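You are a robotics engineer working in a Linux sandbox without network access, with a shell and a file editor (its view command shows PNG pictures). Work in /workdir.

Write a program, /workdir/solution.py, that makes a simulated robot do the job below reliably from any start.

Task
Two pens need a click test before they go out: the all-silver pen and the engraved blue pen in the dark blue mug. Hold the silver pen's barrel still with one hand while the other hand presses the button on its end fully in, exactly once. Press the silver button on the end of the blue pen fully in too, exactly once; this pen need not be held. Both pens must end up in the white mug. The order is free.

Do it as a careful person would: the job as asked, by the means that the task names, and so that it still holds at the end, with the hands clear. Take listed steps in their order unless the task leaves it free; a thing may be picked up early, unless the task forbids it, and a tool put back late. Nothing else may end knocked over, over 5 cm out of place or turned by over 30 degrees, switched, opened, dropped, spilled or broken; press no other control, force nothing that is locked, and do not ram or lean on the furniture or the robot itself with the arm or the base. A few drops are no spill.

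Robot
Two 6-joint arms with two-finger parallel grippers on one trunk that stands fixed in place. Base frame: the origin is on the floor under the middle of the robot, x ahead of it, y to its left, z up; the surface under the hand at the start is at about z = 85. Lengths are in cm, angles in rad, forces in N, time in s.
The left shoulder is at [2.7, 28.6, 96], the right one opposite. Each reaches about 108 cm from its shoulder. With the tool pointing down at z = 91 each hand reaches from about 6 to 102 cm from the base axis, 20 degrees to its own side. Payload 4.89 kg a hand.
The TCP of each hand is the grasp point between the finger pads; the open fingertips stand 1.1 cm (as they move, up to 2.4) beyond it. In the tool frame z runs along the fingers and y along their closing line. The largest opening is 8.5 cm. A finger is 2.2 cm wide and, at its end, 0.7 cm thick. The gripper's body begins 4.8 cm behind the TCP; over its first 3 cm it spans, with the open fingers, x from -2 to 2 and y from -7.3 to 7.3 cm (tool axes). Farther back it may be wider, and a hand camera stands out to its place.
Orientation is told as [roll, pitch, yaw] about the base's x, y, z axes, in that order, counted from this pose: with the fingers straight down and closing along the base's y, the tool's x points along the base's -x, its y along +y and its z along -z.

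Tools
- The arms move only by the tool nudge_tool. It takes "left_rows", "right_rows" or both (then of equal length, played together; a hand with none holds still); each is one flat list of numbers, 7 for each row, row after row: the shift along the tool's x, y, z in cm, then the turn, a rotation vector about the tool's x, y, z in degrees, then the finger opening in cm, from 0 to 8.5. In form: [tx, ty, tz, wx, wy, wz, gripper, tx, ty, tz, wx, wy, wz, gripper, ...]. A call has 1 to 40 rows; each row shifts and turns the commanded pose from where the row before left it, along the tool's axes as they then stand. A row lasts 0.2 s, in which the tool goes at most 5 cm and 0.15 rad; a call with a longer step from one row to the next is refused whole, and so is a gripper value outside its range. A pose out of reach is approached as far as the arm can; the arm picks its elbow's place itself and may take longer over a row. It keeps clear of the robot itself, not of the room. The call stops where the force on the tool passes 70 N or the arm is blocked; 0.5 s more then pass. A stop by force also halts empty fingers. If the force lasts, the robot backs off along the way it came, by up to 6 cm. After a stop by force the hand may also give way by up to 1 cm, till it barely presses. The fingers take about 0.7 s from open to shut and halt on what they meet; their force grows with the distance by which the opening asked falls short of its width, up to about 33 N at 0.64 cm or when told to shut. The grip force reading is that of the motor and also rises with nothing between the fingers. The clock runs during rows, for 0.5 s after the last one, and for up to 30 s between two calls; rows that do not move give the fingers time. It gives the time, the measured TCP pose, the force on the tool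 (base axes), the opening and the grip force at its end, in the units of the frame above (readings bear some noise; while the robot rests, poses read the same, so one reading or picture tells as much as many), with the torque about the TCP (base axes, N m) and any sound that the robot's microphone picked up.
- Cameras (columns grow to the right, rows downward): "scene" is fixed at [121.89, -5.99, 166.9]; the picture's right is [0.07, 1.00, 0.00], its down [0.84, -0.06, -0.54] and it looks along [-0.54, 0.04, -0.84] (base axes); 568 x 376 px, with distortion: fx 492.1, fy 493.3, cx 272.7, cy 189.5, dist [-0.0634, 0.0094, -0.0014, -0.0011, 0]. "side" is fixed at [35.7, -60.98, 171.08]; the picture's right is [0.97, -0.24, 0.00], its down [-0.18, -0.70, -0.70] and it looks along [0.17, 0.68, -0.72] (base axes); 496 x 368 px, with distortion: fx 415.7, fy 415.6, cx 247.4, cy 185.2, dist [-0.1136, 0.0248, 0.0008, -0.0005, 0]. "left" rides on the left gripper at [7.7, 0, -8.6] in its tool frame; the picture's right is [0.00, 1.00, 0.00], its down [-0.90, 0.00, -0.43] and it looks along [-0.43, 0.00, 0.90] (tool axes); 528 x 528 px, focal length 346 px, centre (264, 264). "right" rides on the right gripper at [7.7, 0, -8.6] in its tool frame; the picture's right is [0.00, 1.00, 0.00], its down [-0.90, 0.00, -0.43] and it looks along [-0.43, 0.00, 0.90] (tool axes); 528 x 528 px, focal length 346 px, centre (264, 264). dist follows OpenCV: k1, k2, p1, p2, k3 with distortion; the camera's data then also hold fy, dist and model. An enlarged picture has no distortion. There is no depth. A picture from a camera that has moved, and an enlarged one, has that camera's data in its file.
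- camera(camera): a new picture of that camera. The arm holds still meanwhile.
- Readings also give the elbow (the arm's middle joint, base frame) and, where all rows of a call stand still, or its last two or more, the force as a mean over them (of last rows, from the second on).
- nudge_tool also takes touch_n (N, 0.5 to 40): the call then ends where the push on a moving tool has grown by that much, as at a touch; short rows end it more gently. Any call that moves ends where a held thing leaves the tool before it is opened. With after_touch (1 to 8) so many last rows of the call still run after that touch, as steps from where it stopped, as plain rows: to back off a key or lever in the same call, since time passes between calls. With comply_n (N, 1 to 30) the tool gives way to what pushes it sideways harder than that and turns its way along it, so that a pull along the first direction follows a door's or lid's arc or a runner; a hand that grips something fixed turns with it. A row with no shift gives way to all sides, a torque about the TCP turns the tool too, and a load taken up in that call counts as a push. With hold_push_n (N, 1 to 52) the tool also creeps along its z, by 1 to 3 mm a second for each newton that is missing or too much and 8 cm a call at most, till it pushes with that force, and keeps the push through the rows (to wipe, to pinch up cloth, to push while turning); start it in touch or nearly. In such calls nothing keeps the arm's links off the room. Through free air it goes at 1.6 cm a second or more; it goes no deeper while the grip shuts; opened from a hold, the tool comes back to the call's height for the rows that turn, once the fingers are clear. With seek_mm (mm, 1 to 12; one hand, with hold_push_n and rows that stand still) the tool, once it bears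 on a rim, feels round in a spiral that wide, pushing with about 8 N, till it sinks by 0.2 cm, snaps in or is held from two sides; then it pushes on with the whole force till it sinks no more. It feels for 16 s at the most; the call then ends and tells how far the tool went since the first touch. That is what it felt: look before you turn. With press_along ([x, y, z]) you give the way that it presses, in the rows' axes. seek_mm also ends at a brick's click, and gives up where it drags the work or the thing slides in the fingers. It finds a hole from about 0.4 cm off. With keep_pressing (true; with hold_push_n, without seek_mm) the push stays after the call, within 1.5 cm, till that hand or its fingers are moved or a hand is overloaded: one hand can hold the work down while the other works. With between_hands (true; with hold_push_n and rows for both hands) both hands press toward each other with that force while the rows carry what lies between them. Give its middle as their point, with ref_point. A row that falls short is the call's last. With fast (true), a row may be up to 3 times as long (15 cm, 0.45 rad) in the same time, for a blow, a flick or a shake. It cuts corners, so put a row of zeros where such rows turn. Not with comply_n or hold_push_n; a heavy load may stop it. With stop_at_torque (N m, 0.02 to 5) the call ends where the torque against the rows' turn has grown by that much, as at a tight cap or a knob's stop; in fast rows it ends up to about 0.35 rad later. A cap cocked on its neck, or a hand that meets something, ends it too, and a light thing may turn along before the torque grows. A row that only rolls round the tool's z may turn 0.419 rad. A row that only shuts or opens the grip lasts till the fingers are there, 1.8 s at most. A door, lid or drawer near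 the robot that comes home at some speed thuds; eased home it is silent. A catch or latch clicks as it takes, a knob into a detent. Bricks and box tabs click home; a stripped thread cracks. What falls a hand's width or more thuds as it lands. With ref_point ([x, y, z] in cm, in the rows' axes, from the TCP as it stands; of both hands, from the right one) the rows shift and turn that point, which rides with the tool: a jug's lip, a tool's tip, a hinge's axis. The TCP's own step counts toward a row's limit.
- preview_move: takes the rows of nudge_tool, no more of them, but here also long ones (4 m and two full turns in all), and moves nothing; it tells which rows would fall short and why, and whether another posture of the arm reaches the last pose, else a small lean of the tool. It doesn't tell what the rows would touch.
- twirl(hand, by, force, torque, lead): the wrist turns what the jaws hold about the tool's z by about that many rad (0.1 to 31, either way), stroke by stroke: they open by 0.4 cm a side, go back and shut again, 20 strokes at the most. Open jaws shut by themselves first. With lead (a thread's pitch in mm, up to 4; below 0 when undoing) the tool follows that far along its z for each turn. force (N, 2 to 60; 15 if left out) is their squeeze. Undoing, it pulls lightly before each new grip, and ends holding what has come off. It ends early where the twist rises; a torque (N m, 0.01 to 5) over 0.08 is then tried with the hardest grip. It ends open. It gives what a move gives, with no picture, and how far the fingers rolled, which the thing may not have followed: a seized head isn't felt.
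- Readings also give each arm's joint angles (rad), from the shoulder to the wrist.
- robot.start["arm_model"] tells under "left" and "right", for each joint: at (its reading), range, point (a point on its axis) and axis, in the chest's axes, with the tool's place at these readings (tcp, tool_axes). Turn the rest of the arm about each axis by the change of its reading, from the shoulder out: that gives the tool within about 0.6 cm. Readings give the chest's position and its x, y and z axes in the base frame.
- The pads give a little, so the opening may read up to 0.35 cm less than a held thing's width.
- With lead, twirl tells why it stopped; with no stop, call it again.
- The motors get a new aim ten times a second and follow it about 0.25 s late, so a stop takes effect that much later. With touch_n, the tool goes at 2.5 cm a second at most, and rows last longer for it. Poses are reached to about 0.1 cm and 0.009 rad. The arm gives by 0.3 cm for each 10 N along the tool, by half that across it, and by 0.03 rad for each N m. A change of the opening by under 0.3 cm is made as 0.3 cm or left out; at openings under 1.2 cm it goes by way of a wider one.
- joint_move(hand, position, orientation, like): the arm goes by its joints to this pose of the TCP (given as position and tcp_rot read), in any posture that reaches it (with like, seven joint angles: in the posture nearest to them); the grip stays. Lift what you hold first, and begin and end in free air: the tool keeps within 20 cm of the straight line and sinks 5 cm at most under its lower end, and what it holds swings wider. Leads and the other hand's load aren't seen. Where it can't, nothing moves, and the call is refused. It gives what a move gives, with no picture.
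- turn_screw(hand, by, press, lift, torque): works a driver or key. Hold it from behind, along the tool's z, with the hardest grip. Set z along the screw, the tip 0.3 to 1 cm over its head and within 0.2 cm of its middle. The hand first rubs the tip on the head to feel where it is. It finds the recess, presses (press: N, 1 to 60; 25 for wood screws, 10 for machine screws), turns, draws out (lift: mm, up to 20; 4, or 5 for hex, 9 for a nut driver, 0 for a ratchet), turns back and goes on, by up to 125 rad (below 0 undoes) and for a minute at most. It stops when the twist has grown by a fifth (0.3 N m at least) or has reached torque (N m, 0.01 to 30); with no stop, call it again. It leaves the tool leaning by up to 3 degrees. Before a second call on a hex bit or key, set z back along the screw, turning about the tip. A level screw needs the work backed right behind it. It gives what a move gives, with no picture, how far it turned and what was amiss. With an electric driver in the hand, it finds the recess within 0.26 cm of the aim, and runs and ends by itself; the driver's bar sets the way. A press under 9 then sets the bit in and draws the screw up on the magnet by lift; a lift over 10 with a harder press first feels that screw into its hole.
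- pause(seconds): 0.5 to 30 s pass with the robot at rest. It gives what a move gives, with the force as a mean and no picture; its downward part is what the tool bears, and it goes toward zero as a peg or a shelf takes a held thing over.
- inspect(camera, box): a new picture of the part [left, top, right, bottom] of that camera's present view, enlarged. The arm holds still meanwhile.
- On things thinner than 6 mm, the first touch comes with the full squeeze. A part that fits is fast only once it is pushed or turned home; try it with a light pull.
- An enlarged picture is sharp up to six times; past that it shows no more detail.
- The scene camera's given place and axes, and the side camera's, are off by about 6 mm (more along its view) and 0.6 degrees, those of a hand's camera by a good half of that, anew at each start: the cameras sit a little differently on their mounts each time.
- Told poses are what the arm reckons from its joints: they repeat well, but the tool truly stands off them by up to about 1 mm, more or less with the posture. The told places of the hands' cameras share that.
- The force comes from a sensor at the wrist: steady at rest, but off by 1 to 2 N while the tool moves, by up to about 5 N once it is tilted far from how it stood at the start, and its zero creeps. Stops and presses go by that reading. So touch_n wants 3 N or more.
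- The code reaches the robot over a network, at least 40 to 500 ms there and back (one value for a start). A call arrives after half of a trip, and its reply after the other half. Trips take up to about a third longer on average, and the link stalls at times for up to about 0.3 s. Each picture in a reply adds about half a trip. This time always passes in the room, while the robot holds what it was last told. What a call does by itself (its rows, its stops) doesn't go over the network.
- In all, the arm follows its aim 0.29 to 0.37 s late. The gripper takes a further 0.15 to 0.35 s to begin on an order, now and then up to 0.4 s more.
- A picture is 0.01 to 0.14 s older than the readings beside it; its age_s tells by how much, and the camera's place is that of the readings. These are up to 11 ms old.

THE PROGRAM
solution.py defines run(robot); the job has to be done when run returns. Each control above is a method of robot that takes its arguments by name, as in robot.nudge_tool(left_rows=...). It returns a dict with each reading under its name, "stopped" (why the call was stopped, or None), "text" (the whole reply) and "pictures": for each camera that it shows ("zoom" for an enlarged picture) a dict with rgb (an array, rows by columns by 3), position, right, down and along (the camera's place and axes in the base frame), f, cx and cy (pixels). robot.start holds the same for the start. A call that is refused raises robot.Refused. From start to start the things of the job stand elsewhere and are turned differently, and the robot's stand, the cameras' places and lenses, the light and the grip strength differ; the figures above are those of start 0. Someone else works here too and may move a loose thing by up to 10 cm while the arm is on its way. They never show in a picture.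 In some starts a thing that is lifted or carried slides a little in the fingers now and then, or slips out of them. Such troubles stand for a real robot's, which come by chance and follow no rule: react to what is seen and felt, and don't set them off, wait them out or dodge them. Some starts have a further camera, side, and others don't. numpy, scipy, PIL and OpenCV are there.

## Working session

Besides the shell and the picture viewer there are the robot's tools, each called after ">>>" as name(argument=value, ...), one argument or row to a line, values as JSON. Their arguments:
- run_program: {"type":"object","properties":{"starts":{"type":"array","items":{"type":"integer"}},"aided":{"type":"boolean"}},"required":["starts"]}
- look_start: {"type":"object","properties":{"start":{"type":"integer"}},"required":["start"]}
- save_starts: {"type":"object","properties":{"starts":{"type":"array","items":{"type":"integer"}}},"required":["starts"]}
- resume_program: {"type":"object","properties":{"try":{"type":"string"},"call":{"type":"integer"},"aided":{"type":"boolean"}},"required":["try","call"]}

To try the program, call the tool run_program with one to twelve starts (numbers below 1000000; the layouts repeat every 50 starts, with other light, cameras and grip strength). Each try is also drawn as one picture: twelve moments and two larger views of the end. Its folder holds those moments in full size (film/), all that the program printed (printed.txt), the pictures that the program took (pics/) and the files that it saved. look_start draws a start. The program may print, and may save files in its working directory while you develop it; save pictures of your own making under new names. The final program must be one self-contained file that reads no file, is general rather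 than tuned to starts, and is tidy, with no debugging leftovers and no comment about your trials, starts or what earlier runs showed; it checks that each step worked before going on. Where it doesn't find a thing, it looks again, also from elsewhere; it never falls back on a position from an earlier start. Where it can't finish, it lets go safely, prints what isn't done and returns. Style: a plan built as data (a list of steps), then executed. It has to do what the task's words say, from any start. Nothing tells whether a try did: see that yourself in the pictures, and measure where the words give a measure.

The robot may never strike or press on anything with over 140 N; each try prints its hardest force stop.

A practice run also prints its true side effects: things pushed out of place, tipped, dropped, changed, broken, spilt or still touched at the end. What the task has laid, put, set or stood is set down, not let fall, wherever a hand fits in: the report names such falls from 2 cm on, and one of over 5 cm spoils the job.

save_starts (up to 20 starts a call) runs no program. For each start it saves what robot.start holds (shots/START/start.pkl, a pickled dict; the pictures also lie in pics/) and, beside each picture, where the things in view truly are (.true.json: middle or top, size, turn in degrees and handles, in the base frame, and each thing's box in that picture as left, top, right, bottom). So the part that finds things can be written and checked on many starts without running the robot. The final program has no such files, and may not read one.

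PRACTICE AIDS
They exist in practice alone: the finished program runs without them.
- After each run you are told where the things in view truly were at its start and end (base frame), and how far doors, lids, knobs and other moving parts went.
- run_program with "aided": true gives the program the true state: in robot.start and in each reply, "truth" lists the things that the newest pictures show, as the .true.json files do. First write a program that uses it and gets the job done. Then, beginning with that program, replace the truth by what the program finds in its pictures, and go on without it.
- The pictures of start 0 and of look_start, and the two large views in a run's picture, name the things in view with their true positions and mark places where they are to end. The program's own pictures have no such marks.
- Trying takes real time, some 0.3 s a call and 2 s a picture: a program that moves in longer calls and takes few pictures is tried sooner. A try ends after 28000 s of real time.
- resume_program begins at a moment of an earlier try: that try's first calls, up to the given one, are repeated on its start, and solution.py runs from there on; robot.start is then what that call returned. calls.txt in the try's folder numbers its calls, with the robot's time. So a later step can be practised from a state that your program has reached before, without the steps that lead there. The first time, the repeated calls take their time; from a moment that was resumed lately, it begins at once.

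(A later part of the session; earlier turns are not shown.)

```bash
cd /workdir/dev; cat p3_view.py p4_rig.py
```

```text
# ---------------------------------------------------------------- pictures

MOUNT = np.array([7.7, 0.0, -8.6])
NEAR, FLOOR, PAIR = 1.0, 0.015, 0.5
GAZE = np.array([-0.43, 0.0, 0.903])


class View:
    """One picture of a hand camera, in which outlines of known shapes can be scored."""

    def __init__(self, picture, position, robot_balls=(np.zeros((0, 3)), np.zeros(0))):
        self.rgb = np.asarray(picture["rgb"], np.float32)
        self.position = position
        self.axes = np.array([picture["right"], picture["down"], picture["along"]], float)
        self.f, self.centre = picture["f"], np.array([picture["cx"], picture["cy"]])
        self.depth = self.depth_to(*robot_balls)
        self.tensors = {}

    def depth_to(self, centres, radii):
        """How far each pixel sees before it meets one of these balls."""
        height, width = self.rgb.shape[:2]
        v, u = np.mgrid[2:height:4, 2:width:4]
        centres = centres - self.position
        distance = np.linalg.norm(centres, axis=1)
        around = distance > radii + 0.5
        hit = self.rays(np.stack([u, v], axis=-1)) @ centres[around].T > np.sqrt((distance ** 2 - radii ** 2)[around])
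        depth = np.where(hit, distance[around], 999).min(-1, initial=999).astype(np.float32)
        return cv2.resize(depth, (width, height), interpolation=cv2.INTER_NEAREST)

    def without(self, pen):
        """This view with a pen blanked out."""
        view = copy(self)
        blank = self.depth_to(pen.at(np.linspace(0.2, 12.5, 50)[:, None]), np.full(50, 0.62)) < 999
        view.depth, view.tensors = np.where(blank, 0, self.depth), {}
        return view

    def changes(self, before, offset):
        """What has changed since an earlier view from the same place, as seen from that place plus an offset."""
        view = copy(self)
        view.rgb = 120 * (self.rgb + 20) / (before.rgb + 20) - 20
        view.position, view.depth, view.tensors = self.position + offset, np.minimum(self.depth, before.depth), {}
        return view

    def rays(self, pixels):
        flat = (np.asarray(pixels, float) - self.centre) / self.f
        return unit(flat @ self.axes[:2] + self.axes[2])

    def on_level(self, pixels, z):
        rays = self.rays(pixels)
        return self.position + rays * (z - self.position[2]) / rays[..., 2:]

    def project(self, points):
        local = (points - self.position) @ self.axes.T
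        return local[..., :2] * self.f / np.maximum(local[..., 2:], 1e-3) + self.centre

    @staticmethod
    def sample(image, pixels):
        flat = np.clip(pixels.reshape(-1, 2) - 0.5, -9, 9000).astype(np.float32)
        padded = np.resize(flat, (len(flat) // 1024 + 1, 1024, 2))
        values = cv2.remap(image, padded, None, cv2.INTER_LINEAR)
        return values.reshape(-1, *image.shape[2:])[:len(flat)].reshape(pixels.shape[:-1] + image.shape[2:])

    def colour(self, points):
        return self.sample(self.rgb, self.project(points))

    def shows(self, points):
        return self.sample(self.depth, self.project(points)) > np.linalg.norm(points - self.position, axis=-1)

    def tensor(self, points, slack):
        """Edge strength (0 to 1) by doubled direction, and the free depth, blurred by slack cm at the points."""
        distance = np.linalg.norm(points.reshape(-1, 3)[::37].mean(0) - self.position)
        blur = 1.4 ** np.round(np.log(max(slack * self.f / distance, 0.9)) / np.log(1.4))
        if blur not in self.tensors:
            image = cv2.GaussianBlur(np.log(self.rgb + 20), (0, 0), blur)
            gx, gy = (cv2.Sobel(image, cv2.CV_32F, *d, scale=blur / 8) for d in ((1, 0), (0, 1)))
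            xx, yy, xy = (gx * gx).mean(2), (gy * gy).mean(2), (gx * gy).mean(2)
            size = np.sqrt(xx + yy) + 1e-6
            nearby = cv2.dilate(size, np.ones((2 * int(blur * NEAR + 0.5) + 1,) * 2))
            scale = 1 / (size * (nearby + FLOOR + 2 * np.median(size)))
            self.tensors[blur] = np.dstack([(xx - yy) * scale, 2 * xy * scale, self.depth]).astype(np.float32)
        return self.tensors[blur]

    def edges(self, points, tangents, slack):
        """How well edges run through the points along the tangents (within slack cm), and which points show."""
        pixels = self.project(points)
        way = self.project(points + 0.05 * tangents) - pixels
        dx, dy = way[..., 0], way[..., 1]
        t = self.sample(self.tensor(points, slack), pixels)
        support = (t[..., 0] * (dy * dy - dx * dx) - 2 * t[..., 1] * dx * dy) / (dx * dx + dy * dy + 1e-9)
        return support, t[..., 2] ** 2 > ((points - self.position) ** 2).sum(-1)


def match(views, outline, slack):
    """Mean edge support, per guess, of outline(view) = (points, tangents, weights, in sight).

    Neighbouring points form pairs that count most when both have support. An edge at a point of negative weight
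    counts against the guess. Parts out of sight count as a quarter of their weight without support."""
    support = weight = 0.0
    for view in views:
        points, tangents, weights, in_sight = outline(view)
        edges, free = view.edges(points, tangents, slack)
        free = free & in_sight
        partner = np.arange(edges.shape[-1]) ^ 1
        edges = np.where(free[:, partner], edges + PAIR * np.minimum(edges[:, partner] - edges, 0), edges)
        support = support + (np.where(weights < 0, np.maximum(edges, 0), edges) * free * weights).sum(-1)
        weight = weight + ((0.75 * free + 0.25) * np.maximum(weights, 0)).sum(-1)
    return support / (weight + 1e-6)


def climb(score, guess, spread, slack, finest):
    """Improves a guess by clouds of trials that shrink onto the best; score(trials, slack) rates them.

    Gives the guess and its rating."""
    rng = np.random.default_rng(0)
    guess, cloud = np.asarray(guess, float), np.diag(np.square(spread))
    for shrink in 0.85 ** np.arange(ROUNDS):
        trials = guess + rng.normal(size=(70 * len(guess), len(guess))) @ np.linalg.cholesky(cloud).T
        trials[0] = guess
        best = trials[np.argsort(-score(trials, max(finest, slack * shrink)))[:4 * len(guess)]]
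        cloud = KEEP * cloud + (1 - KEEP) * (best - guess).T @ (best - guess) / len(best)
        guess = best[:5].mean(0)
    return guess, float(score(guess[None], finest)[0])


ROUNDS, KEEP = 16, 0.4


def best_of(score, trials, spread, slack, finest, count=5):
    """Rates all trials coarsely and refines the best few that lie apart. Gives (guess, rating), best first."""
    ratings = np.concatenate([score(part, slack) for part in np.array_split(trials, len(trials) // 4000 + 1)])
    found = []
    while len(found) < count and ratings.max() > -1:
        top = trials[np.argmax(ratings)]
        ratings[(np.abs(trials - top) <= 4 * np.asarray(spread)).all(1)] = -1
        found.append(climb(score, top, spread, slack, finest))
    return sorted(found, key=lambda pair: -pair[1])


def segments(pairs, spacing):
    """Points and tangents along straight edges."""
    points, tangents = [], []
    for a, b in np.asarray(pairs, float):
        count = 2 * max(1, int(np.linalg.norm(b - a) / spacing / 2))
        points += list(a + (b - a) * (np.arange(count)[:, None] + 0.5) / count)
        tangents += [unit(b - a)] * count
    return np.array(points), np.array(tangents)


def camera_mount(picture, axes, opening):
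    """Where a hand camera really sits in the tool frame, from where the pads of its open fingers show."""
    near, far, root, pairs = FINGER_HALF, -1.0, -2.62, []
    for side in (-1, 1):
        pad, inner, outer = side * (opening / 2 + np.array([-0.015, 0.205, 0.685]))
        pairs += [((near, y, root), (near, y, 0.8)) for y in (inner, outer)]
        pairs += [((x, inner, z), (x, outer, z)) for x, z in ((near, root), (near, 0.8), (0.71, root))] * 3
        pairs += [((far, pad, root), (far, pad, 0.7)), ((-0.6, pad, 1.08), (0.7, pad, 1.08))]
    points, tangents = segments(pairs, 0.3)
    view = View(picture, np.zeros(3))

    def score(mounts, slack):
        moved = (points - mounts[:, None]) @ axes.T
        return match([view], lambda _: (moved, tangents @ axes.T, 1.0, True), slack)

    trials = MOUNT + grid(*[np.arange(-1.05, 1.1, 0.15)] * 3)
    return best_of(score, trials, [0.12] * 3, 0.1, 0.03, 2)[0]
# ---------------------------------------------------------------- driving the robot

PARKS = {"left": (36, 24, 120), "right": (38, -27, 120)}


class Trouble(Exception):
    """A step did not work out; the plan may try it again."""


class Unreachable(Trouble):
    """No clear pose or path was found, and the arm has not moved."""


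class Rig:
    """The robot with its latest readings, moved along paths that keep clear of the room."""

    def __init__(self, robot):
        self.robot = robot
        self.state = robot.start
        self.room = Room()
        self.mount = {hand: MOUNT for hand in OTHER}
        self.opening = {hand: WIDE for hand in OTHER}
        self.held = None    # the pen in the right hand, in that tool's frame
        self.lost = None    # where a pen was when it slipped out
        self.clicks = 0

    def pose(self, hand):
        turn = Rotation.from_euler("xyz", self.state[hand + "_tcp_rot"]).as_matrix()
        return np.array(self.state[hand + "_position"], float), turn @ DOWNWARD

    def joints(self, hand):
        return np.delete(self.state[hand + "_joint angles"], 2)

    def force(self, hand):
        return np.array(self.state[hand + "_contact_force"], float)

    def width(self, hand):
        return self.state[hand + "_opening"]

    def load(self, hand):
        if hand == "left" or self.held is None:
            return np.zeros((0, 4))
        return np.column_stack([self.held.at(np.linspace(0.3, PEN_LENGTH - 0.3, 9)[:, None]), np.full(9, 0.7)])

    def balls(self, hand, q=None, opening=None, loaded=True):
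        tool = hand_balls(self.opening[hand] if opening is None else opening)
        return arm_balls(hand, self.joints(hand) if q is None else q, np.vstack([tool, self.load(hand)[:99 * loaded]]))

    def clearance(self, hand, q, opening=None, close=False, other=None):
        """Least gap of the arm for rows of joint angles, the other arm standing as it does or at other.

        For close work the fingers and their load are left out."""
        centres, radii = self.balls(hand, q, opening, not close)
        if close:
            centres, radii = centres[:, :-4], radii[:-4]
        arm, tool = slice(ARM_BALLS), slice(ARM_BALLS, None)
        others, other_radii = self.balls(OTHER[hand], other)
        wide, other_wide = (sizes + 2.5 * (np.arange(len(sizes)) < ARM_BALLS) for sizes in (radii, other_radii))
        gaps = [self.room.gaps(centres[:, arm]) - radii[arm], self.room.gaps(centres[:, tool], close) - radii[tool],
                ball_gaps(centres[:, tool], radii[tool], centres[:, :OWN_BALLS], radii[:OWN_BALLS]) + 1.5,
                ball_gaps(centres, wide, others, other_wide)]
        return np.nan_to_num(np.hstack(gaps).min(1), nan=-99)

    def carry_clearance(self, hand, q):
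        """Clearance that also keeps a load low, over the bench, and above any mug in front of the cell."""
        gaps, count = self.clearance(hand, q), len(self.load(hand))
        if count:
            x, y, z = np.moveaxis(self.room.local(self.balls(hand, q)[0][:, -count:]), -1, 0)
            limits = [x - FURNITURE[0, 0, 0] + 3, y - FURNITURE[0, 0, 1], 36 - z,
                      np.maximum(z - MUGS["white"].height, x - FURNITURE[1, 0, 0] + 2)]
            gaps = np.minimum(gaps, np.nan_to_num(np.hstack(limits).min(1), nan=-99))
        return gaps

    def send(self, hand, rows, **options):
        """Plays rows; gives the reason where the robot stopped early."""
        for first in range(0, len(rows), 40):
            flat = [float(v) for row in rows[first:first + 40] for v in row]
            self.state = self.robot.nudge_tool(**{hand + "_rows": flat}, **options)
            self.clicks += sum(line.count("click") for line in self.state["text"].splitlines()
                               if line.startswith("heard"))
            LOG(self, hand)
            if self.held is not None and self.width("right") < 0.3:
                self.lost, self.held = self.held.moved(*self.pose("right")), None
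                raise Trouble("the pen has slipped out of the fingers")
            if self.state["stopped"]:
                return self.state["stopped"]
        return None

    def follow(self, hand, places, axes, **options):
        """Moves through these poses; gives the reason where the robot stopped early."""
        stopped = self.send(hand, rows_through(places, axes, self.opening[hand]), **options)
        if not stopped and apart(self.pose(hand)[0], places[-1]) > 1:
            raise Trouble(f"the {hand} hand has fallen short of its goal")
        return stopped

    def grip(self, hand, opening):
        if opening != self.opening[hand]:
            self.opening[hand] = opening
            self.send(hand, [[0] * 6 + [opening]] * 2)

    def line(self, hand, place, axes=None, step=1.5, **options):
        """Straight move in steps of at most step cm; gives the reason where it stopped early."""
        start, start_axes = self.pose(hand)
        turn = Rotation.from_matrix(start_axes.T @ (start_axes if axes is None else axes)).as_rotvec()
        count = int(max(np.linalg.norm(place - start) / step, np.linalg.norm(turn) / 0.07)) + 1
        t = np.linspace(0, 1, count + 1)[:, None]
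        return self.follow(hand, start + t * (place - start), start_axes @ Rotation.from_rotvec(t * turn).as_matrix(),
                           **options)

    def glide(self, hand, place, axes=None, step=1.5, **options):
        """Straight move that has to arrive."""
        stopped = self.line(hand, place, axes, step, **options)
        if stopped:
            raise Trouble(stopped)

    def step(self, hand, shift):
        """A small shift followed by a short rest, so that the force is read standing still."""
        opening = self.opening[hand]
        stopped = self.send(hand, [[*shift @ self.pose(hand)[1], 0, 0, 0, opening]] + [[0] * 6 + [opening]] * 3)
        if stopped:
            raise Trouble(stopped)

    @contextmanager
    def returning(self, hand):
        """Takes the hand back to where it stands now, if what is done meanwhile goes wrong."""
        place, axes = self.pose(hand)
        try:
            yield
        except Trouble:
            self.line(hand, place, axes)
            raise

    def route(self, hand, goal, margin):
        """Corners of a clear path that, if it can, also stays above mugs that someone may have moved."""
        ends = np.array([self.joints(hand), goal])
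        places, axes = forward(hand, ends)
        shifts = grid((0, -6, -12, -20, -30), (0,), (0, 5, 10))[1:]
        hints = inverse(hand, (places[:, None] + shifts).reshape(-1, 3), np.repeat(axes, len(shifts), axis=0))

        def lowest(q):
            centres, radii = self.balls(hand, q)
            return (centres[..., 2] - radii).min(1)

        for gap, floor in ((margin, min(BENCH + 13, lowest(ends).min() - 1)), (margin / 2, 0)):
            corners = find_route(lambda q: np.minimum(self.carry_clearance(hand, q), lowest(q) - floor + gap),
                                 *ends, gap, hints[np.isfinite(hints[:, 0])])
            if corners is not None:
                return corners
        raise Unreachable(f"no clear way for the {hand} arm")

    def travel(self, hand, goal):
        """Goes to these joint angles by a path that keeps clear."""
        if joint_distance(goal, self.joints(hand)) < 0.02:
            return
        corners = self.route(hand, goal, 2.0)
        for a, b in zip(corners, corners[1:]):
            rows = rows_through(*forward(hand, np.linspace(a, b, 21)), 0)
            size = max(np.linalg.norm(rows[:, :3], axis=1).max() / 4, np.linalg.norm(rows[:, 3:6], axis=1).max() / 7)
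            t = np.linspace(0, 1, int(size * 20 * 1.3) + 3)[:, None]
            places, axes = forward(hand, a + (b - a) * (t - 0.3 * np.sin(2 * np.pi * t) / (2 * np.pi)))
            places[0], axes[0] = self.pose(hand)
            stopped = self.follow(hand, places, axes)
            if stopped:
                raise Trouble(stopped)

    def choose(self, hand, places, axes, costs=0.0, margin=2.0):
        """Index and joint angles of the best clear pose; low costs, short ways and wide gaps count as good."""
        q = inverse(hand, places, axes)
        costs = np.nan_to_num(costs + 0.2 * joint_distance(q, self.joints(hand)), nan=np.inf, posinf=np.inf)
        order = np.argsort(costs)[:np.isfinite(costs).sum()]
        for some in np.array_split(order, len(order) // 400 + 1) if len(order) else ():
            gaps = self.carry_clearance(hand, q[some])
            if gaps.max() > margin:
                best = some[np.argmin(np.where(gaps > margin, costs[some] - 0.2 * np.minimum(gaps, 4), np.inf))]
                return best, q[best]
        raise Unreachable(f"no clear pose for the {hand} arm")

    def reach(self, hand, places, axes, costs=0.0, margin=2.0):
        """Travels to the best of these poses and gives its index."""
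        best, q = self.choose(hand, places, axes, costs, margin)
        self.travel(hand, q)
        return best

    def workable(self, hand, places, axes, opening, margin=1.0, other=None):
        """A cost for each pose of close work: 0 where the arm reaches it and keeps clear, else infinite."""
        q = inverse(hand, places, axes)
        costs = np.full(len(q), np.inf)
        reached = np.flatnonzero(np.isfinite(q[:, 0]))
        for some in np.array_split(reached, len(reached) // 400 + 1) if len(reached) else ():
            gaps = self.clearance(hand, q[some], opening, True, None if other is None else other[some])
            costs[some] = np.where(gaps > margin, 0, np.inf)
        return costs

    def park(self, hand):
        shifts = grid(*[(0, -5, 5, 10)] * 3)
        self.reach(hand, PARKS[hand] + shifts, np.tile(DOWNWARD, (len(shifts), 1, 1)), np.abs(shifts).sum(1))

    def frame(self, hand, target, span):
        """The part of the hand camera's picture that shows span cm round a target."""
        place, axes = self.pose(hand)
        whole = self.robot.start["pictures"][hand]
        size = np.array(whole["rgb"].shape[1::-1])
        x, y, z = ((target - place) @ axes - self.mount[hand]) @ aim(GAZE, (1, 0, 0))
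        half = int(np.clip(whole["f"] * span / max(z, 1), 50, size.min() / 2))
        middle = np.clip(np.array([y, -x]) * whole["f"] / max(z, 1) + size / 2, half, size - half).astype(int)
        return [int(v) for v in (*(middle - half), *(middle + half))]

    def view(self, hand, box=None, picture=None):
        """A picture of the hand's camera: the given one, a new one, or a new one of this part, enlarged."""
        if box is not None:
            picture = self.robot.inspect(camera=hand, box=box)["pictures"]["zoom"]
        elif picture is None:
            picture = self.robot.camera(camera=hand)["pictures"][hand]
        place, axes = self.pose(hand)
        centres, radii = zip(*(arm_balls(side, self.joints(side), snug_balls(self.width(side))) for side in OTHER))
        return View(picture, place + axes @ self.mount[hand], (np.hstack(centres)[0], np.hstack(radii)))

    def close_up(self, hand, target, span):
        return self.view(hand, self.frame(hand, target, span))

    def face(self, hand, target, distance, turn, dip):
        """Points the hand's camera at the target from about this distance, gazing about along (turn, dip)."""
        self.grip(hand, WIDE)
        scales, turns, dips, rolls = grid((1, 1.2, 1.5, 1.9), (0, -10, 10, -20, 20, -35, 35, -55, 55, -80, 80),
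                                          np.arange(-20, 31, 10), np.arange(0, 360, 30)).T
        gazes = heading(turn + turns, dip + dips)
        axes = rolled(aim(gazes, heading(turn + turns, dip + dips - 90)), rolls) @ aim(GAZE, (1, 0, 0)).T
        eyes = target - distance * scales[:, None] * gazes
        costs = 4 * (scales - 1) + np.degrees(np.arccos(np.clip(gazes @ heading(turn, dip), -1, 1))) / 10
        sight = eyes[:, None] + np.linspace(0, 0.7, 8)[:, None] * (target - eyes)[:, None]
        blocked = np.minimum(self.room.gaps(sight, True), ball_gaps(sight, np.zeros(8), *self.balls(OTHER[hand])))
        places = eyes - axes @ self.mount[hand]
        self.reach(hand, places, axes, costs + 10 * (blocked.min(1) < 1) + np.abs(turns) / 100, 2.5)
```

```bash
cd /workdir/dev; cat p5_find.py
```

```text
# ---------------------------------------------------------------- finding things

# Edges of the pen fixture, its rests, the tooling block and the sill, in the room's own frame.
LANDMARKS = ([((x, -23.7, 0.7), (x, -6.4, 0.7)) for x in (-7.25, 0.55)]
             + [((-7.25, y, 0.7), (0.55, y, 0.7)) for y in (-23.7, -6.4)] * 2
             + [((-4.6, y, 1), (-2, y, 1)) for y in (-18.5, -17.1, -12.8, -11.4)] * 2
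             + [((17.6, -24, 0), (17.6, 1.5, 0))] + [((18, y, 2.4), (30, y, 2.4)) for y in (-24, 1.5)]
             + [((x, -35, 2), (x, 0, 2)) for x in (-17.5, -14.8)])
# A pen's outline as (distance from the button's end, radius, weight): along its sides, and round its steps.
PEN_SIDES = np.array([(s, 0.24, 1.5) for s in (0.15, 0.4, 0.65, 0.9)]
                     + [(s, PEN_RADIUS, 1) for s in (1.3, 1.6, *np.arange(2, 12, 0.8))]
                     + [(12.5, 0.28, 1.5), (12.9, 0.22, 1.5), (13.3, 0.16, 1.5), (13.6, 0.11, 1)]
                     + [(s, radius, -2.5) for s in (-0.5, 14.3) for radius in (0.2, PEN_RADIUS)])
PEN_STEPS = np.array([(0, 0.24, 2.5), (0, -0.24, 2.5), (1.1, 0.45, 1.5), (1.38, 0.45, 1.5), (12.25, 0.33, 2.5),
                      (PEN_LENGTH, 0.05, 1)])

# A lying pen from above as (distance from the button's end, offset sideways, weights of contrast, darkness, glint).
CONE = 12.8
STREAK = np.array([(s, side, 1 / 40, 0, 0) for s in np.arange(1.5, 12.5, 0.55) for side in (-0.25, 0.25)]
                  + [(s, side, -1 / 30, 0, 0) for s in np.arange(0.5, 14, 1.0) for side in (-1.4, 1.4)]
                  + [(s, side, 0.015, 0, 0.07) for s in (0.15, 0.5, 0.85) for side in (-0.13, 0.13)]
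                  + [(s, side, 0, 0, -0.08) for s in (0.3, 0.7) for side in (-0.55, 0.55)]
                  + [(s, 0, 0.04, 0.12, 0.05) for s in (12.5, 12.85, 13.2)]
                  + [(s, 0, -0.12, -0.08, 0) for s in (14.4, 15.0)] + [(s, 0, -0.06, 0, -0.1) for s in (-0.4, -1.2)])
# A pen's silhouette as (distance from the button's end, offset sideways, weight).
SILHOUETTE = np.array([(s, side, 0.025) for s in np.arange(1.3, 12, 0.55) for side in (-0.27, 0.27)]
                      + [(s, side, -0.04) for s in np.arange(1.3, 12, 1.1) for side in (-0.85, 0.85)]
                      + [(s, 0, 0.08) for s in (0.2, 0.5, 0.8, 12.5, 12.9, 13.3)]
                      + [(s, side, -0.06) for s in (0.5, 13) for side in (-0.55, 0.55)]
                      + [(s, 0, -0.15) for s in (-0.35, 14.05)])
EDGEW = 1.0


def find_cell(view):
    """Origin and axes of the room from its red lamp and the edges round it, or None."""
    red, green, blue = np.moveaxis(cv2.GaussianBlur(view.rgb, (0, 0), 0.8), -1, 0)
    labels, count = ndimage.label((red > 130) & (red > 1.6 * green) & (red > 1.5 * blue))
    points, tangents = segments(LANDMARKS, 1.2)
    found = []

    def score(trials, slack):
        back = rolled(np.eye(3), -np.degrees(trials[:, 2]))
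        origins = np.column_stack([trials[:, :2], np.full(len(trials), BENCH)])
        return match([view], lambda _: (points @ back + origins[:, None], tangents @ back, 1.0, True), slack)

    for label in range(1, count + 1):
        pixels = np.argwhere(labels == label)[:, ::-1] + 0.5
        lamp = view.on_level(pixels.mean(0), BENCH + LAMP_HEIGHT)
        if 0.25 < len(pixels) * (np.linalg.norm(lamp - view.position) / view.f) ** 2 < 8 and 60 < lamp[0] < 110:
            trials = [*lamp[:2], 0] + grid(*[np.arange(-1.5, 1.6, 0.3)] * 2, np.arange(-0.3, 0.31, 0.015))
            found += best_of(score, trials, [0.3, 0.3, 0.015], 0.25, 0.15, 2)
    guess, rating = max(found, key=lambda pair: pair[1], default=(None, 0))
    NOTE("cell", guess, rating, sorted(r for _, r in found)[-4:])
    return None if rating < CELL_RATING else (np.array([*guess[:2], BENCH]), rolled(np.eye(3), np.degrees(guess[2])))


def mug_outline(name, spots):
    outer, inner, height, base, _ = MUGS[name]
    turns = np.arange(0, 2 * np.pi, np.pi / 10)
    out, around = (np.column_stack([np.cos(turns + t), np.sin(turns + t), 0 * turns]) for t in (0, np.pi / 2))
    rims = np.vstack([outer * out, inner * out]) + height * UP
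    share = np.linspace(0.15, 0.9, 5)[:, None]
    radii, taper = base + (outer - base) * share, (outer - base) / height
    feet = np.column_stack([spots, np.full(len(spots), BENCH)])[:, None]

    def outline(view):
        to_eye = (view.position - feet) * [1, 1, 0]
        near = np.minimum((base + taper * (view.position[2] - BENCH)) / np.linalg.norm(to_eye, axis=-1)[..., None], 1)
        front, side = near * unit(to_eye), np.sqrt(1 - near ** 2) * np.cross(UP, unit(to_eye))
        walls = [feet + radii * (front + s * side) + share * height * UP for s in (-1, 1)]
        return np.hstack([feet + rims, *walls]), np.vstack([around, around, [UP] * 10]), 1.0, True

    return outline


def find_mug(view, name, spots, least):
    """The foot of the named mug, looked for at these spots (x, y), or None."""
    height = MUGS[name].height
    spots = spots[view.shows(np.column_stack([spots, np.full(len(spots), BENCH + height)]))]
    if not len(spots):
        return None
    for spot, rating in best_of(lambda trials, slack: match([view], mug_outline(name, trials), slack),
                                spots, [0.4, 0.4], 0.3, 0.07, 4):
        points = mug_outline(name, spot[None])(view)[0][0]
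        rim = (points[:20] + points[20:40]) / 2
        colour = np.median(view.colour(rim[view.shows(rim)]), axis=0) if view.shows(rim).any() else np.zeros(3)
        pale = colour[:2].mean() > 0.9 * np.median(view.rgb) and colour[2] < 1.35 * colour[0]
        NOTE("mug", name, spot, rating, colour, np.median(view.rgb))
        if rating > least and pale == (name == "white"):
            return np.array([*spot, BENCH])
    return None


def mug_stays(view, name, foot):
    """Whether a mug, though partly hidden, still shows at its place."""
    spots = foot[:2] + grid(*[(-0.25, 0, 0.25)] * 2)
    NOTE("stays", match([view], mug_outline(name, spots), 0.1).max())
    return match([view], mug_outline(name, spots), 0.1).max() > 0.13


def refine_mug(views, name, foot):
    spots = foot[:2] + grid(*[np.arange(-0.9, 1, 0.1)] * 2)
    spot, rating = best_of(lambda trials, slack: match(views, mug_outline(name, trials), slack),
                           spots, [0.06, 0.06], 0.07, 0.05, 3)[0]
    NOTE("refined mug", spot - foot[:2], rating)
    return np.array([*spot, BENCH])


def past_mugs(points, eye, mugs):
    """Which points the eye can see past the walls of these mugs."""
    ray, clear = eye - points, True
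    for name, foot in mugs.items():
        inner, height = MUGS[name][1:3]
        out = points[..., :2] - foot[:2]
        a, b, c = (ray[..., :2] ** 2).sum(-1), (out * ray[..., :2]).sum(-1), (out ** 2).sum(-1) - inner ** 2
        t = (-b - np.sign(c) * np.sqrt(np.maximum(b * b - a * c, 0))) / a
        clear = clear & ((b * b < a * c) | (t < 0) | (points[..., 2] + t * ray[..., 2] > BENCH + height))
    return clear


def pen_outline(ends, ways, mugs, length=PEN_LENGTH):
    """Outline of the first length cm of pens, given by their buttons' ends and their ways toward the tip."""
    sides, steps = (np.repeat(table[table[:, 0] < length], 2, axis=0) for table in (PEN_SIDES, PEN_STEPS))
    s, radius, weights = np.vstack([sides, steps]).T[..., None]
    bearing = np.concatenate([np.resize([-np.pi / 2, np.pi / 2], len(sides)), np.resize([-0.4, 0.4], len(steps))])
    cos, sin, lengthwise = np.cos(bearing)[:, None], np.sin(bearing)[:, None], np.arange(len(s))[:, None] < len(sides)
    ends, ways = ends[:, None], ways[:, None]

    def outline(view):
        side = unit(np.cross(ways, view.position - ends))
        front = np.cross(side, ways)
        points = ends + s * ways + radius * (cos * front + sin * side)
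        tangents = np.where(lengthwise, ways, cos * side - sin * front)
        return points, tangents, weights[:, 0], past_mugs(points, view.position, mugs)

    return outline


def pen_kind(views, pen, mugs):
    """Tells the two pens apart by the barrel's colour."""
    colours = []
    for view in views:
        side = unit(np.cross(pen.way, view.position - pen.end))
        along, across = grid(np.linspace(1.6, 11.5, 30), (-0.3, -0.15, 0, 0.15, 0.3)).T[..., None]
        points = pen.at(along) + across * side
        colours += list(view.colour(points)[view.shows(points) & past_mugs(points, view.position, mugs)] + 6)
    if len(colours) < 15:
        return None
    red, _, blue = np.transpose(colours)
    NOTE("kind", np.percentile(blue / red, 60))
    return "blue" if np.percentile(blue / red, 60) > 1.45 else "silver"


def refine_pen(views, pen, mugs, shift, tilt, doubt=lambda ends, ways: 0.0):
    """Fits a pen to the views, from a guess that is good to about shift cm and tilt rad. Gives pen and rating."""
    sides = aim(pen.way, np.roll(pen.way, 1) + 0.01).T[:2]
    length = 8 if pen.mug else PEN_LENGTH

    def poses(trials):
        ways = unit(pen.way + trials[:, 3:] @ sides)
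        return pen.at(2) + trials[:, :3] - 2 * ways, ways

    def score(trials, slack):
        return match(views, pen_outline(*poses(trials), mugs, length), slack) - doubt(*poses(trials))

    guess, rating = climb(score, np.zeros(5), [shift] * 3 + [tilt] * 2, 0.15, 0.035)
    ends, ways = poses(guess[None])
    return Pen(ends[0], ways[0], pen.mug), rating


def leaning(name, foot):
    """Doubt about pens that don't stand on this mug's bottom and lean on its rim."""
    inner, height = MUGS[name][1:3]

    def doubt(ends, ways):
        tips = ends + PEN_LENGTH * ways - foot
        rims = tips + ways * (height - tips[:, 2:]) / ways[:, 2:]
        return (0.2 * (tips[:, 2] - MUGS[name].bottom) ** 2 + 0.1 * (np.hypot(*rims.T[:2]) - inner + 0.56) ** 2
                + 0.1 * np.maximum(np.hypot(*tips.T[:2]) - inner, 0) ** 2)

    return doubt


def fit_standing(views, name, mugs):
    """The pen that shows best in the named mug, and its rating."""
    inner, height = MUGS[name][1:3]

    def poses(trials):
        tips = mugs[name] + np.column_stack([trials[:, :2], np.full(len(trials), MUGS[name].bottom)])
        rims = mugs[name] + height * UP + (inner - 0.56 + trials[:, 3:]) * np.column_stack(
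            [np.cos(trials[:, 2]), np.sin(trials[:, 2]), np.zeros(len(trials))])
        return tips + PEN_LENGTH * unit(rims - tips), unit(tips - rims)

    def score(trials, slack):
        return (match(views, pen_outline(*poses(trials), mugs, 8), slack)
                - np.maximum(np.hypot(*trials.T[:2]) - inner, 0) - 0.1 * trials[:, 3] ** 2)

    trials = grid(*[np.arange(-3.3, 3.4, 0.6)] * 2, np.arange(0, 2 * np.pi, 0.05), (-0.35, 0, 0.35))
    fits = []
    for guess, _ in best_of(score, trials[np.hypot(*trials.T[:2]) < inner], [0.5, 0.5, 0.05, 0.15], 0.17, 0.1, 7):
        ends, ways = poses(guess[None])
        fits.append(refine_pen(views, Pen(ends[0], ways[0], name), mugs, 0.2, 0.04, leaning(name, mugs[name])))
    return max(fits, key=lambda pair: pair[1])


def find_standing(views, kinds, name, mugs):
    """The pens of these kinds that stand in the named mug, by kind."""
    pens = {}
    for _ in range(2):
        pen, rating = fit_standing(views, name, mugs)
        NOTE("standing", name, pen, rating)
        if rating < STANDING_RATING:
            break
        pens.setdefault(pen_kind(views, pen, mugs), pen)
        if set(kinds) <= set(pens):
            break
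        views = [view.without(pen) for view in views]
    return {kind: pens[kind] for kind in kinds if kind in pens}


def clip_contrast(view, pen):
    """How much more contrast the barrel shows where its clip should be than at the mirrored place."""
    side = unit(np.cross(pen.way, view.position - pen.end))
    spreads = []
    for first in (1.8, PEN_LENGTH - 5.6):
        points = pen.at(np.linspace(first, first + 3.8, 20)[:, None, None]) + np.linspace(-0.8, 0.8, 25)[:, None] * side
        spreads.append(np.abs(np.diff(np.log(view.colour(points).mean(-1) + 20), axis=1)).mean())
    return np.log((spreads[0] + 1e-3) / (spreads[1] + 1e-3))


def overlay(view, layers, table, ends, ways, lenience=0.0):
    """Weighted sum, per pen, of picture layers at the table's spots (along, sideways, a weight for each layer)."""
    sides = unit(np.cross(ways, view.position - ends))
    points = ends[:, None] + table[:, :1] * ways[:, None] + table[:, 1:2] * sides[:, None]
    values = view.sample(layers, view.project(points)).reshape(len(ends), len(table), -1)
    shown, weights = view.shows(points), np.maximum(table[:, 2], 0)
    share = shown @ weights / weights.sum()
    return (values * table[:, 2:] * shown[..., None]).sum((1, 2)) / (1 - lenience * (1 - share))


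def streak_picture(view, distance):
    """Per pixel, how much things of a pen's width differ from their ground, are darker than it, and glint."""
    scale = view.f / distance
    image = 95 * np.log(cv2.GaussianBlur(view.rgb, (0, 0), 0.04 * scale) / 20 + 1)
    odd = image - cv2.medianBlur(image.astype(np.uint8), 2 * int(1.5 * scale) + 1) - 0.5
    fine = image - cv2.GaussianBlur(image, (0, 0), 0.15 * scale)
    busy, dark, glint = (cv2.GaussianBlur(layer.mean(2), (0, 0), 0.12 * scale)
                         for layer in (np.abs(odd), -odd, np.abs(fine)))
    usual = 3 * np.median(busy)
    return np.dstack([busy / (busy + usual) - 0.25, dark / (np.abs(dark) + 4 * usual), glint / (glint + 10)])


def find_lying(view, kind, room, middle, radius):
    """The pen of this kind that lies within radius cm of the middle, or None."""
    streaks = streak_picture(view, np.linalg.norm(middle - view.position))

    def poses(trials):
        ways = np.column_stack([np.cos(trials[:, 2]), np.sin(trials[:, 2]), np.zeros(len(trials))])
        levels = room.ground(trials[:, :2] - 6 * ways[:, :2]) + PEN_RADIUS
        return np.column_stack([trials[:, :2], levels]) - CONE * ways, ways

    def streak(trials):
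        ends, ways = poses(trials)
        crowded = np.clip(2 - box_gaps(room.local(ends + 6 * ways), FURNITURE[1:]), 0, 1)
        return overlay(view, streaks, STREAK, ends, ways) - 0.25 * crowded

    def score(trials, slack):
        return streak(trials) + EDGEW * match([view], pen_outline(*poses(trials), room.mugs), slack)

    spots = middle[:2] + grid(*[np.arange(-radius - 6, radius + 6, 0.3)] * 2)
    spots = np.column_stack([spots, room.ground(spots) + PEN_RADIUS])
    spots = spots[(view.sample(streaks, view.project(spots))[:, 0] > 0.25) & view.shows(spots)]
    spots, turns = spots[room.gaps(spots, True) > 0.2, :2], np.arange(0, 2 * np.pi, 0.05)
    trials = np.column_stack([np.repeat(spots, len(turns), axis=0), np.tile(turns, len(spots))])
    ends, ways = poses(trials)
    trials = trials[np.linalg.norm(ends + 7 * ways - middle, axis=1) < radius]
    if not len(trials):
        return None
    found = []
    for guess, _ in best_of(lambda trials, _: streak(trials), trials, [0.25, 0.25, 0.03], 0, 0, 8):
        guess, rating = climb(score, guess, [0.15, 0.15, 0.012], 0.1, 0.04)
        pen = Pen(*(rows[0] for rows in poses(guess[None])), None)
        free = room.gaps(pen.at(np.arange(1, 13)[:, None]), True).min() > -0.5
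        rating += 0.15 * np.clip(clip_contrast(view, pen), -1, 1)
        NOTE("lying", pen, rating, streak(guess[None])[0], clip_contrast(view, pen), free)
        if rating > LYING_RATING and free and pen_kind([view], pen, room.mugs) == kind:
            found.append((rating, pen))
    return max(found, key=lambda pair: pair[0], default=(0, None))[1]


def find_held(views, pen, pinch, closing):
    """Fits a held pen that may have slid or swung, about the closing line at the pinch, from the given pose."""
    back, aside, offset, own = views
    pair = [back.changes(aside, 0), back.changes(aside, offset)]
    change = cv2.GaussianBlur(np.log(pair[0].rgb / 120 + 1 / 6), (0, 0), 1.2)
    change = cv2.medianBlur(np.abs(change - np.median(change, axis=(0, 1))).mean(2), 5)
    change = change / (change + 0.015 + 2 * np.median(change))
    swing = np.cross(closing, pen.way)

    def poses(trials):
        ways = pen.way * np.cos(trials[:, 2:]) + swing * np.sin(trials[:, 2:])
        return pinch + trials[:, 1:2] * swing + (trials[:, :1] - (pinch - pen.end) @ pen.way) * ways, ways

    def silhouette(ends, ways):
        return sum(overlay(view, change, SILHOUETTE, ends, ways, LEN) for view in pair) / 2

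    def doubt(ends, ways):
        return 0.3 * ((ends - pinch) @ closing) ** 2 + 10 * (ways @ closing) ** 2 - SILW * silhouette(ends, ways)

    trials = grid(np.arange(-4, 4.1, 0.25), np.arange(-1.5, 1.6, 0.25), np.arange(-1.5, 1.51, 0.03))
    fits = []
    for limits, count in (((0.8, 0.8, 0.12), 1), ((2, 1.5, 0.6), 2), (9, 3)):
        for guess, _ in best_of(lambda trials, _: silhouette(*poses(trials)), trials[(abs(trials) < limits).all(1)],
                                [0.2, 0.2, 0.03], 0, 0, count):
            ends, ways = poses(guess[None])
            found, rating = refine_pen([*pair, own], Pen(ends[0], ways[0]), {}, 0.12, 0.015, doubt)
            fits.append((found, rating - min(0.2 * apart(found.way, pen.way), 0.1)))
    found, rating = max(fits, key=lambda pair: pair[1])
    NOTE("held", found, [r for _, r in fits])
    return found if rating > HELD_RATING else None


SILW, LEN = 0.5, 0.85
CELL_RATING, STANDING_RATING, LYING_RATING, HELD_RATING = 0.22, 0.29, 0.95, 0.33
```

```bash
cd /workdir/dev; sed -n 1,270p p6_job.py
```

```text
# ---------------------------------------------------------------- the job

# Looks over the bench as (hand, spot in the room's frame, distance, compass angle, dip).
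CELL_LOOKS = [("right", (-1, -25, 0), 30, 10, 75), ("right", (8, -9, 0), 32, 25, 60),
              ("right", (-4, -40, 0), 32, 0, 65), ("right", (-6, -7, 0), 30, 20, 70),
              ("right", (10, -31, 0), 32, 0, 60)]
FRONT_LOOKS = [("right", (-33, -24, 0), 38, 0, 75), ("left", (-33, 0, 0), 38, 0, 75),
               ("right", (-33, -48, 0), 38, 0, 75), ("left", (-33, 22, 0), 40, 0, 75)]
FAR_LOOK = ("right", (6, -12, 4), 42, 25, 45)
# Pairs of looks into a mug as (distance, compass angle, dip), for each hand.
MUG_LOOKS = {"right": [[(24, -10, 55), (21, 45, 33)], [(22, 10, 35), (24, 35, 65)]],
             "left": [[(26, -80, 55), (26, 0, 55)], [(24, -40, 40), (24, -120, 65)]]}
KINDS = ("blue", "silver")
PRESS_FORCE = 8.5
PINCH = np.array([0.0, 0.0, FINGER_TIP - PEN_RADIUS])
JAWS = 2.4
HOVER = 16.0


def rim_of(name, foot):
    return foot + MUGS[name].height * UP


def finger_points(places, axes, *openings):
    """Points (pose, point, xyz) on the fingers' two narrow sides."""
    ys = [side * (opening / 2 + depth) for opening in openings for side in (-1, 1) for depth in (0, FINGER_THICK)]
    points = grid((-FINGER_HALF, FINGER_HALF), ys, np.linspace(-2.5, FINGER_TIP - 0.05, 8))
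    return places[:, None] + np.einsum("nij,bj->nbi", axes, points)


def retreat(places, axes):
    """Where the hand goes after it has let go of a pen in a mug: back, then up."""
    return places - 4 * axes[..., 2] + UP, places - 4.5 * axes[..., 2] + 8 * UP


class Job:
    """The steps of the click test, with what is known of the pens and mugs."""

    def __init__(self, robot):
        self.rig = Rig(robot)
        self.room = self.rig.room
        self.seen = {}          # where each pen was last seen
        self.in_hand = None     # the pen that was taken last
        self.clicked = set()
        self.delivered = set()
        self.counted_at = None  # where the white mug stood at the last look into it

    # ---- looking

    def calibrate(self, hand, picture):
        mount, rating = camera_mount(picture, self.rig.pose(hand)[1], self.rig.width(hand))
        NOTE("mount", hand, mount, rating)
        if rating > 0.4:
            self.rig.mount[hand] = mount
        return rating > 0.4

    def survey(self):
        """Calibrates the hand cameras and finds the cell and the white mug."""
        rig, room = self.rig, self.room
        fresh = rig.state is rig.robot.start
        for hand in OTHER:
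            if not (fresh and self.calibrate(hand, rig.state["pictures"][hand])):
                self.calibrate(hand, rig.robot.camera(camera=hand)["pictures"][hand])
        views = [rig.view(hand, picture=rig.state["pictures"][hand] if fresh else None) for hand in OTHER]
        cell = find_cell(views[0]) or find_cell(views[1])
        for hand, target, turn in (("right", (82, 5, BENCH), 25), ("left", (82, 0, BENCH), -5),
                                   ("right", (85, -12, BENCH), 10), ("right", (85, 22, BENCH), 40)):
            if cell is None:
                rig.park(OTHER[hand])
                rig.face(hand, np.array(target, float), 62, turn, 40)
                views.append(rig.view(hand))
                cell = find_cell(views[-1])
        if cell is None:
            raise Trouble("the laser cell is not to be seen")
        room.origin, room.axes = cell
        if not any(self.spot_mug(view, "white") for view in views):
            self.seek_mug("white")

    def spot_mug(self, view, name, near=None):
        """Looks for a mug in one view, round a spot or all over the free bench, and notes where it stands."""
        room = self.room
        if near is None:
            spots = room.world(grid(np.arange(-47, 20, 0.4), np.arange(-66, 30, 0.4), [0]))
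        else:
            spots = near + grid(*[np.arange(-13, 13, 0.4)] * 2, [0])
        spots = spots[box_gaps(room.local(spots + 5 * UP), FURNITURE) > 2]
        foot = find_mug(view, name, spots[:, :2], 0.4 if near is None else 0.26)
        if foot is not None:
            room.mugs[name] = foot
        return foot is not None

    def look_about(self, looks):
        """Gives a view and the spot looked at for each of these looks that a free hand can take."""
        for hand, spot, distance, turn, dip in looks:
            hand = hand if self.rig.held is None else "left"
            try:
                self.rig.park(OTHER[hand])
                self.rig.face(hand, self.room.world(spot), distance, turn, dip)
            except Unreachable:
                continue
            yield self.rig.view(hand), self.room.world(spot)

    def seek_mug(self, name):
        looks = [FAR_LOOK] + CELL_LOOKS + FRONT_LOOKS if name == "blue" else FRONT_LOOKS + [FAR_LOOK]
        if not any(self.spot_mug(view, name) for view, _ in self.look_about(looks)):
            raise Trouble(f"the {name} mug is not to be seen")

    def mug_views(self, name, hand, looks):
        """Close views into a mug, or None where it turns out to have moved."""
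        rig, room, views = self.rig, self.room, []
        if name not in room.mugs:
            self.seek_mug(name)
        rig.park(OTHER[hand])
        for distance, turn, dip in looks:
            before = room.mugs[name]
            rig.face(hand, rim_of(name, before), distance, turn, dip)
            if not self.spot_mug(rig.view(hand), name, before):
                self.seek_mug(name)
                return None
            if apart(room.mugs[name], before) > (1 if views else 5):
                return None
            views.append(rig.close_up(hand, rim_of(name, room.mugs[name]), 7.5))
        return views

    def look_in_mug(self, kinds, name, hand):
        """Notes and gives those of these pens that stand in a mug, seen from further sides if need be."""
        room, pens = self.room, {}
        for looks in MUG_LOOKS[hand]:
            if len(pens) < len(kinds):
                views = self.mug_views(name, hand, looks) or self.mug_views(name, hand, looks)
                if views is None:
                    raise Trouble(f"the {name} mug is not where it seemed")
                room.mugs[name] = refine_mug(views, name, room.mugs[name])
                pens.update(find_standing(views, [kind for kind in kinds if kind not in pens], name, room.mugs))
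        self.seen.update(pens)
        for kind in pens: TRUTH(self, kind, pens[kind])
        if name == "white":
            self.delivered, self.counted_at = self.delivered - set(kinds) | set(pens), room.mugs[name]
        if pens:
            room.filled.add(name)
        return pens

    def locate(self, kind):
        """Finds a pen that isn't held: where it was last seen or is to be expected, then everywhere else."""
        room, last = self.room, self.seen.get(kind)
        places = CELL_LOOKS + FRONT_LOOKS + ["blue", "white"]
        if last is None:
            places.sort(key=lambda place: place != kind)
        else:
            spot = room.local(last.at(PEN_LENGTH / 2)) * [1, 1, 0]
            feet = {name: room.local(foot) for name, foot in room.mugs.items()}
            places.insert(0, ("right", spot, 30, 10, 75))
            places.sort(key=lambda place: apart(feet.get(place, 99), spot) - 5 if isinstance(place, str)
                        else apart(place[1], spot))
        for place in places:
            if isinstance(place, str):
                pen = self.look_in_mug([kind], place, "right").get(kind)
            else:
                pen = next((find_lying(view, kind, room, spot, 17) for view, spot in self.look_about([place])), None)
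                if pen is not None: TRUTH(self, kind, pen)
            if pen is not None:
                self.seen[kind] = pen
                return pen
        raise Trouble(f"the {kind} pen is not to be seen")

    def confirm(self, kind, pen):
        """Checks from close by that a pen is still where it was found."""
        view = self.rig.close_up("right", pen.at(2 if pen.mug else 6), 4 if pen.mug else 9)
        if pen.mug:
            better, rating = refine_pen([view], pen, self.room.mugs, 0.15, 0.01,
                                        lambda ends, ways: 0.3 * ((ends - pen.end) ** 2).sum(1))
            NOTE("confirm", better, rating)
            pen = pen if rating > 0.22 else None
        else:
            pen = find_lying(view, kind, self.room, pen.at(7), 2)
        if pen is None:
            raise Trouble(f"the {kind} pen has left its place")
        return pen

    def measure_held(self, target, distance):
        """Finds how the pen sits in the right hand, with the left camera from the side."""
        rig = self.rig
        place, axes = rig.pose("right")
        closing = axes[:, 1] * np.sign(axes[:, 1] @ heading(-50))
        rig.face("left", target, distance, compass(closing), 35)
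        pen = rig.held.moved(place, axes)
        shifts = np.array([side * size * np.cross(closing, pen.way) for size in (4, 2.5) for side in (1, -1)])
        shift = shifts[rig.choose("right", place + shifts, [axes] * 4, [0, 0, 2, 2], 0.5)[0]]
        box = rig.frame("left", pen.at(7) + shift / 2, 12)
        rig.glide("right", place + shift, step=1.0)
        aside, shifted = rig.view("left", box), rig.pose("right")[0]
        rig.glide("right", place, axes, 1.0)
        back, (place, axes) = rig.view("left", box), rig.pose("right")
        views = [back, aside, place - shifted, rig.close_up("right", pen.at(1), 4)]
        pen = find_held(views, pen, place + axes @ PINCH, axes[:, 1])
        if pen is None:
            raise Trouble("the held pen is not to be seen")
        NOTE("slid", pen.seen_from(place, axes).end - rig.held.end, pen.seen_from(place, axes).way - rig.held.way)
        rig.held = pen.seen_from(place, axes)
        TRUTH(self, self.in_hand, pen)

    # ---- pressing

    def press(self, kind, hand, place, way):
        """Presses a button that the hand meets at the place: inward only, step by step, till it bottoms out."""
        rig = self.rig
        before, push = rig.clicks, 0.0
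        try:
            with rig.returning(hand):
                rig.step(hand, 0 * way)
                rest = rig.force(hand)
                rig.line(hand, place - 0.8 * way, step=0.4, touch_n=3)
                while push < PRESS_FORCE and (rig.pose(hand)[0] - place) @ way < 1.8:
                    rig.step(hand, way * (0.2 if push < 2.5 and rig.clicks == before else 0.1))
                    push = (rest - rig.force(hand)) @ way
                    NOTE("push", push, (rig.pose(hand)[0] - place) @ way)
                TRUTH(self, kind, None)
                rig.glide(hand, place - 4 * way, step=0.6)
        finally:
            if rig.clicks > before:
                self.clicked.add(kind)
        if kind not in self.clicked:
            raise Trouble(f"the {kind} pen has not clicked")

    def click_standing(self, kind, pen):
        """Presses the button of a pen that stands in a mug, with the side or the tips of the shut right fingers."""
        rig = self.rig
        turns, dips = grid(np.arange(-90, 121, 5), np.arange(5, 81, 5)).T
        axes = aim(heading(turns, dips), -pen.way + 0.01 * UP)
        slant = axes[..., 2] @ pen.way
        tipped = slant > 0.95
        axes[tipped] = aim(axes[tipped, :, 2], UP)
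        contacts = np.where(tipped[:, None], FINGER_TIP * UP, [-FINGER_HALF, 0, 1.0])
        places = pen.end - np.einsum("nij,nj->ni", axes, contacts)
        waits = places - 3 * pen.way - 3 * axes[..., 2]
        costs = np.where(tipped, 5 + 40 * (1 - slant), np.where(abs(slant - 0.1) < 0.35, 10 * abs(slant - 0.1), np.inf))
        costs += rig.workable("right", places + 1.2 * pen.way, axes, 0) + rig.workable("right", waits, axes, 4)
        rig.grip("right", 4)
        best = rig.reach("right", waits, axes, costs, 0.3)
        self.confirm(kind, pen)
        rig.grip("right", 0)
        rig.glide("right", places[best] - 2.5 * pen.way, axes[best], 0.8)
        self.press(kind, "right", places[best], pen.way)

    def click_held(self, kind):
        """Holds the pen still in the right hand and presses its button with the left fingertips."""
        rig = self.rig
        rig.park("left")
        xs, ys, zs, turns, dips, rolls = grid((-35, -30), (-12, -4, 4), (21, 26), (-120, -90, -60, -30), (20, 35, 50),
                                              (-60, -30, 0, 30, 60)).T
        ends, ways = np.column_stack([self.room.origin[0] + xs, ys, BENCH + zs]), heading(turns, dips)
        axes = rolled(aim(ways, -UP), rolls) @ aim(rig.held.way, UP).T
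        places = ends - axes @ rig.held.end
        q = inverse("right", places, axes)
        costs = np.minimum(*(sum(rig.workable("left", ends - back * ways, aim(ways, side * axes[..., 1]), 0, 2.5, q)
                                 for back in (FINGER_TIP, FINGER_TIP + 6)) for side in (-1, 1)))
        with self.else_regrasp():
            rig.reach("right", places, axes, costs + 0.1 * zs + abs(rolls) / 60 + abs(turns + 75) / 40, 2.5)
            self.measure_held(rig.held.moved(*rig.pose("right")).at(4), 24)
            if abs(rig.held.end[0]) < FINGER_HALF + 0.8 and rig.held.end[2] < FINGER_TIP + 0.8:
                raise Unreachable(f"the {kind} pen's button is between the fingers")
        pen = rig.held.moved(*rig.pose("right"))
        axes = aim(pen.way, heading(np.arange(0, 360, 15)) @ aim(pen.way, UP).T)
        places = np.tile(pen.at(-FINGER_TIP), (len(axes), 1))
        rig.grip("left", 0)
        best = rig.reach("left", places - 5 * pen.way, axes, rig.workable("left", places + 1.2 * pen.way, axes, 0))
        self.press(kind, "left", places[best], pen.way)

    def click(self, kind):
        """Presses a pen's button once: the blue pen's as it stands in its mug, else held in the other hand."""
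```

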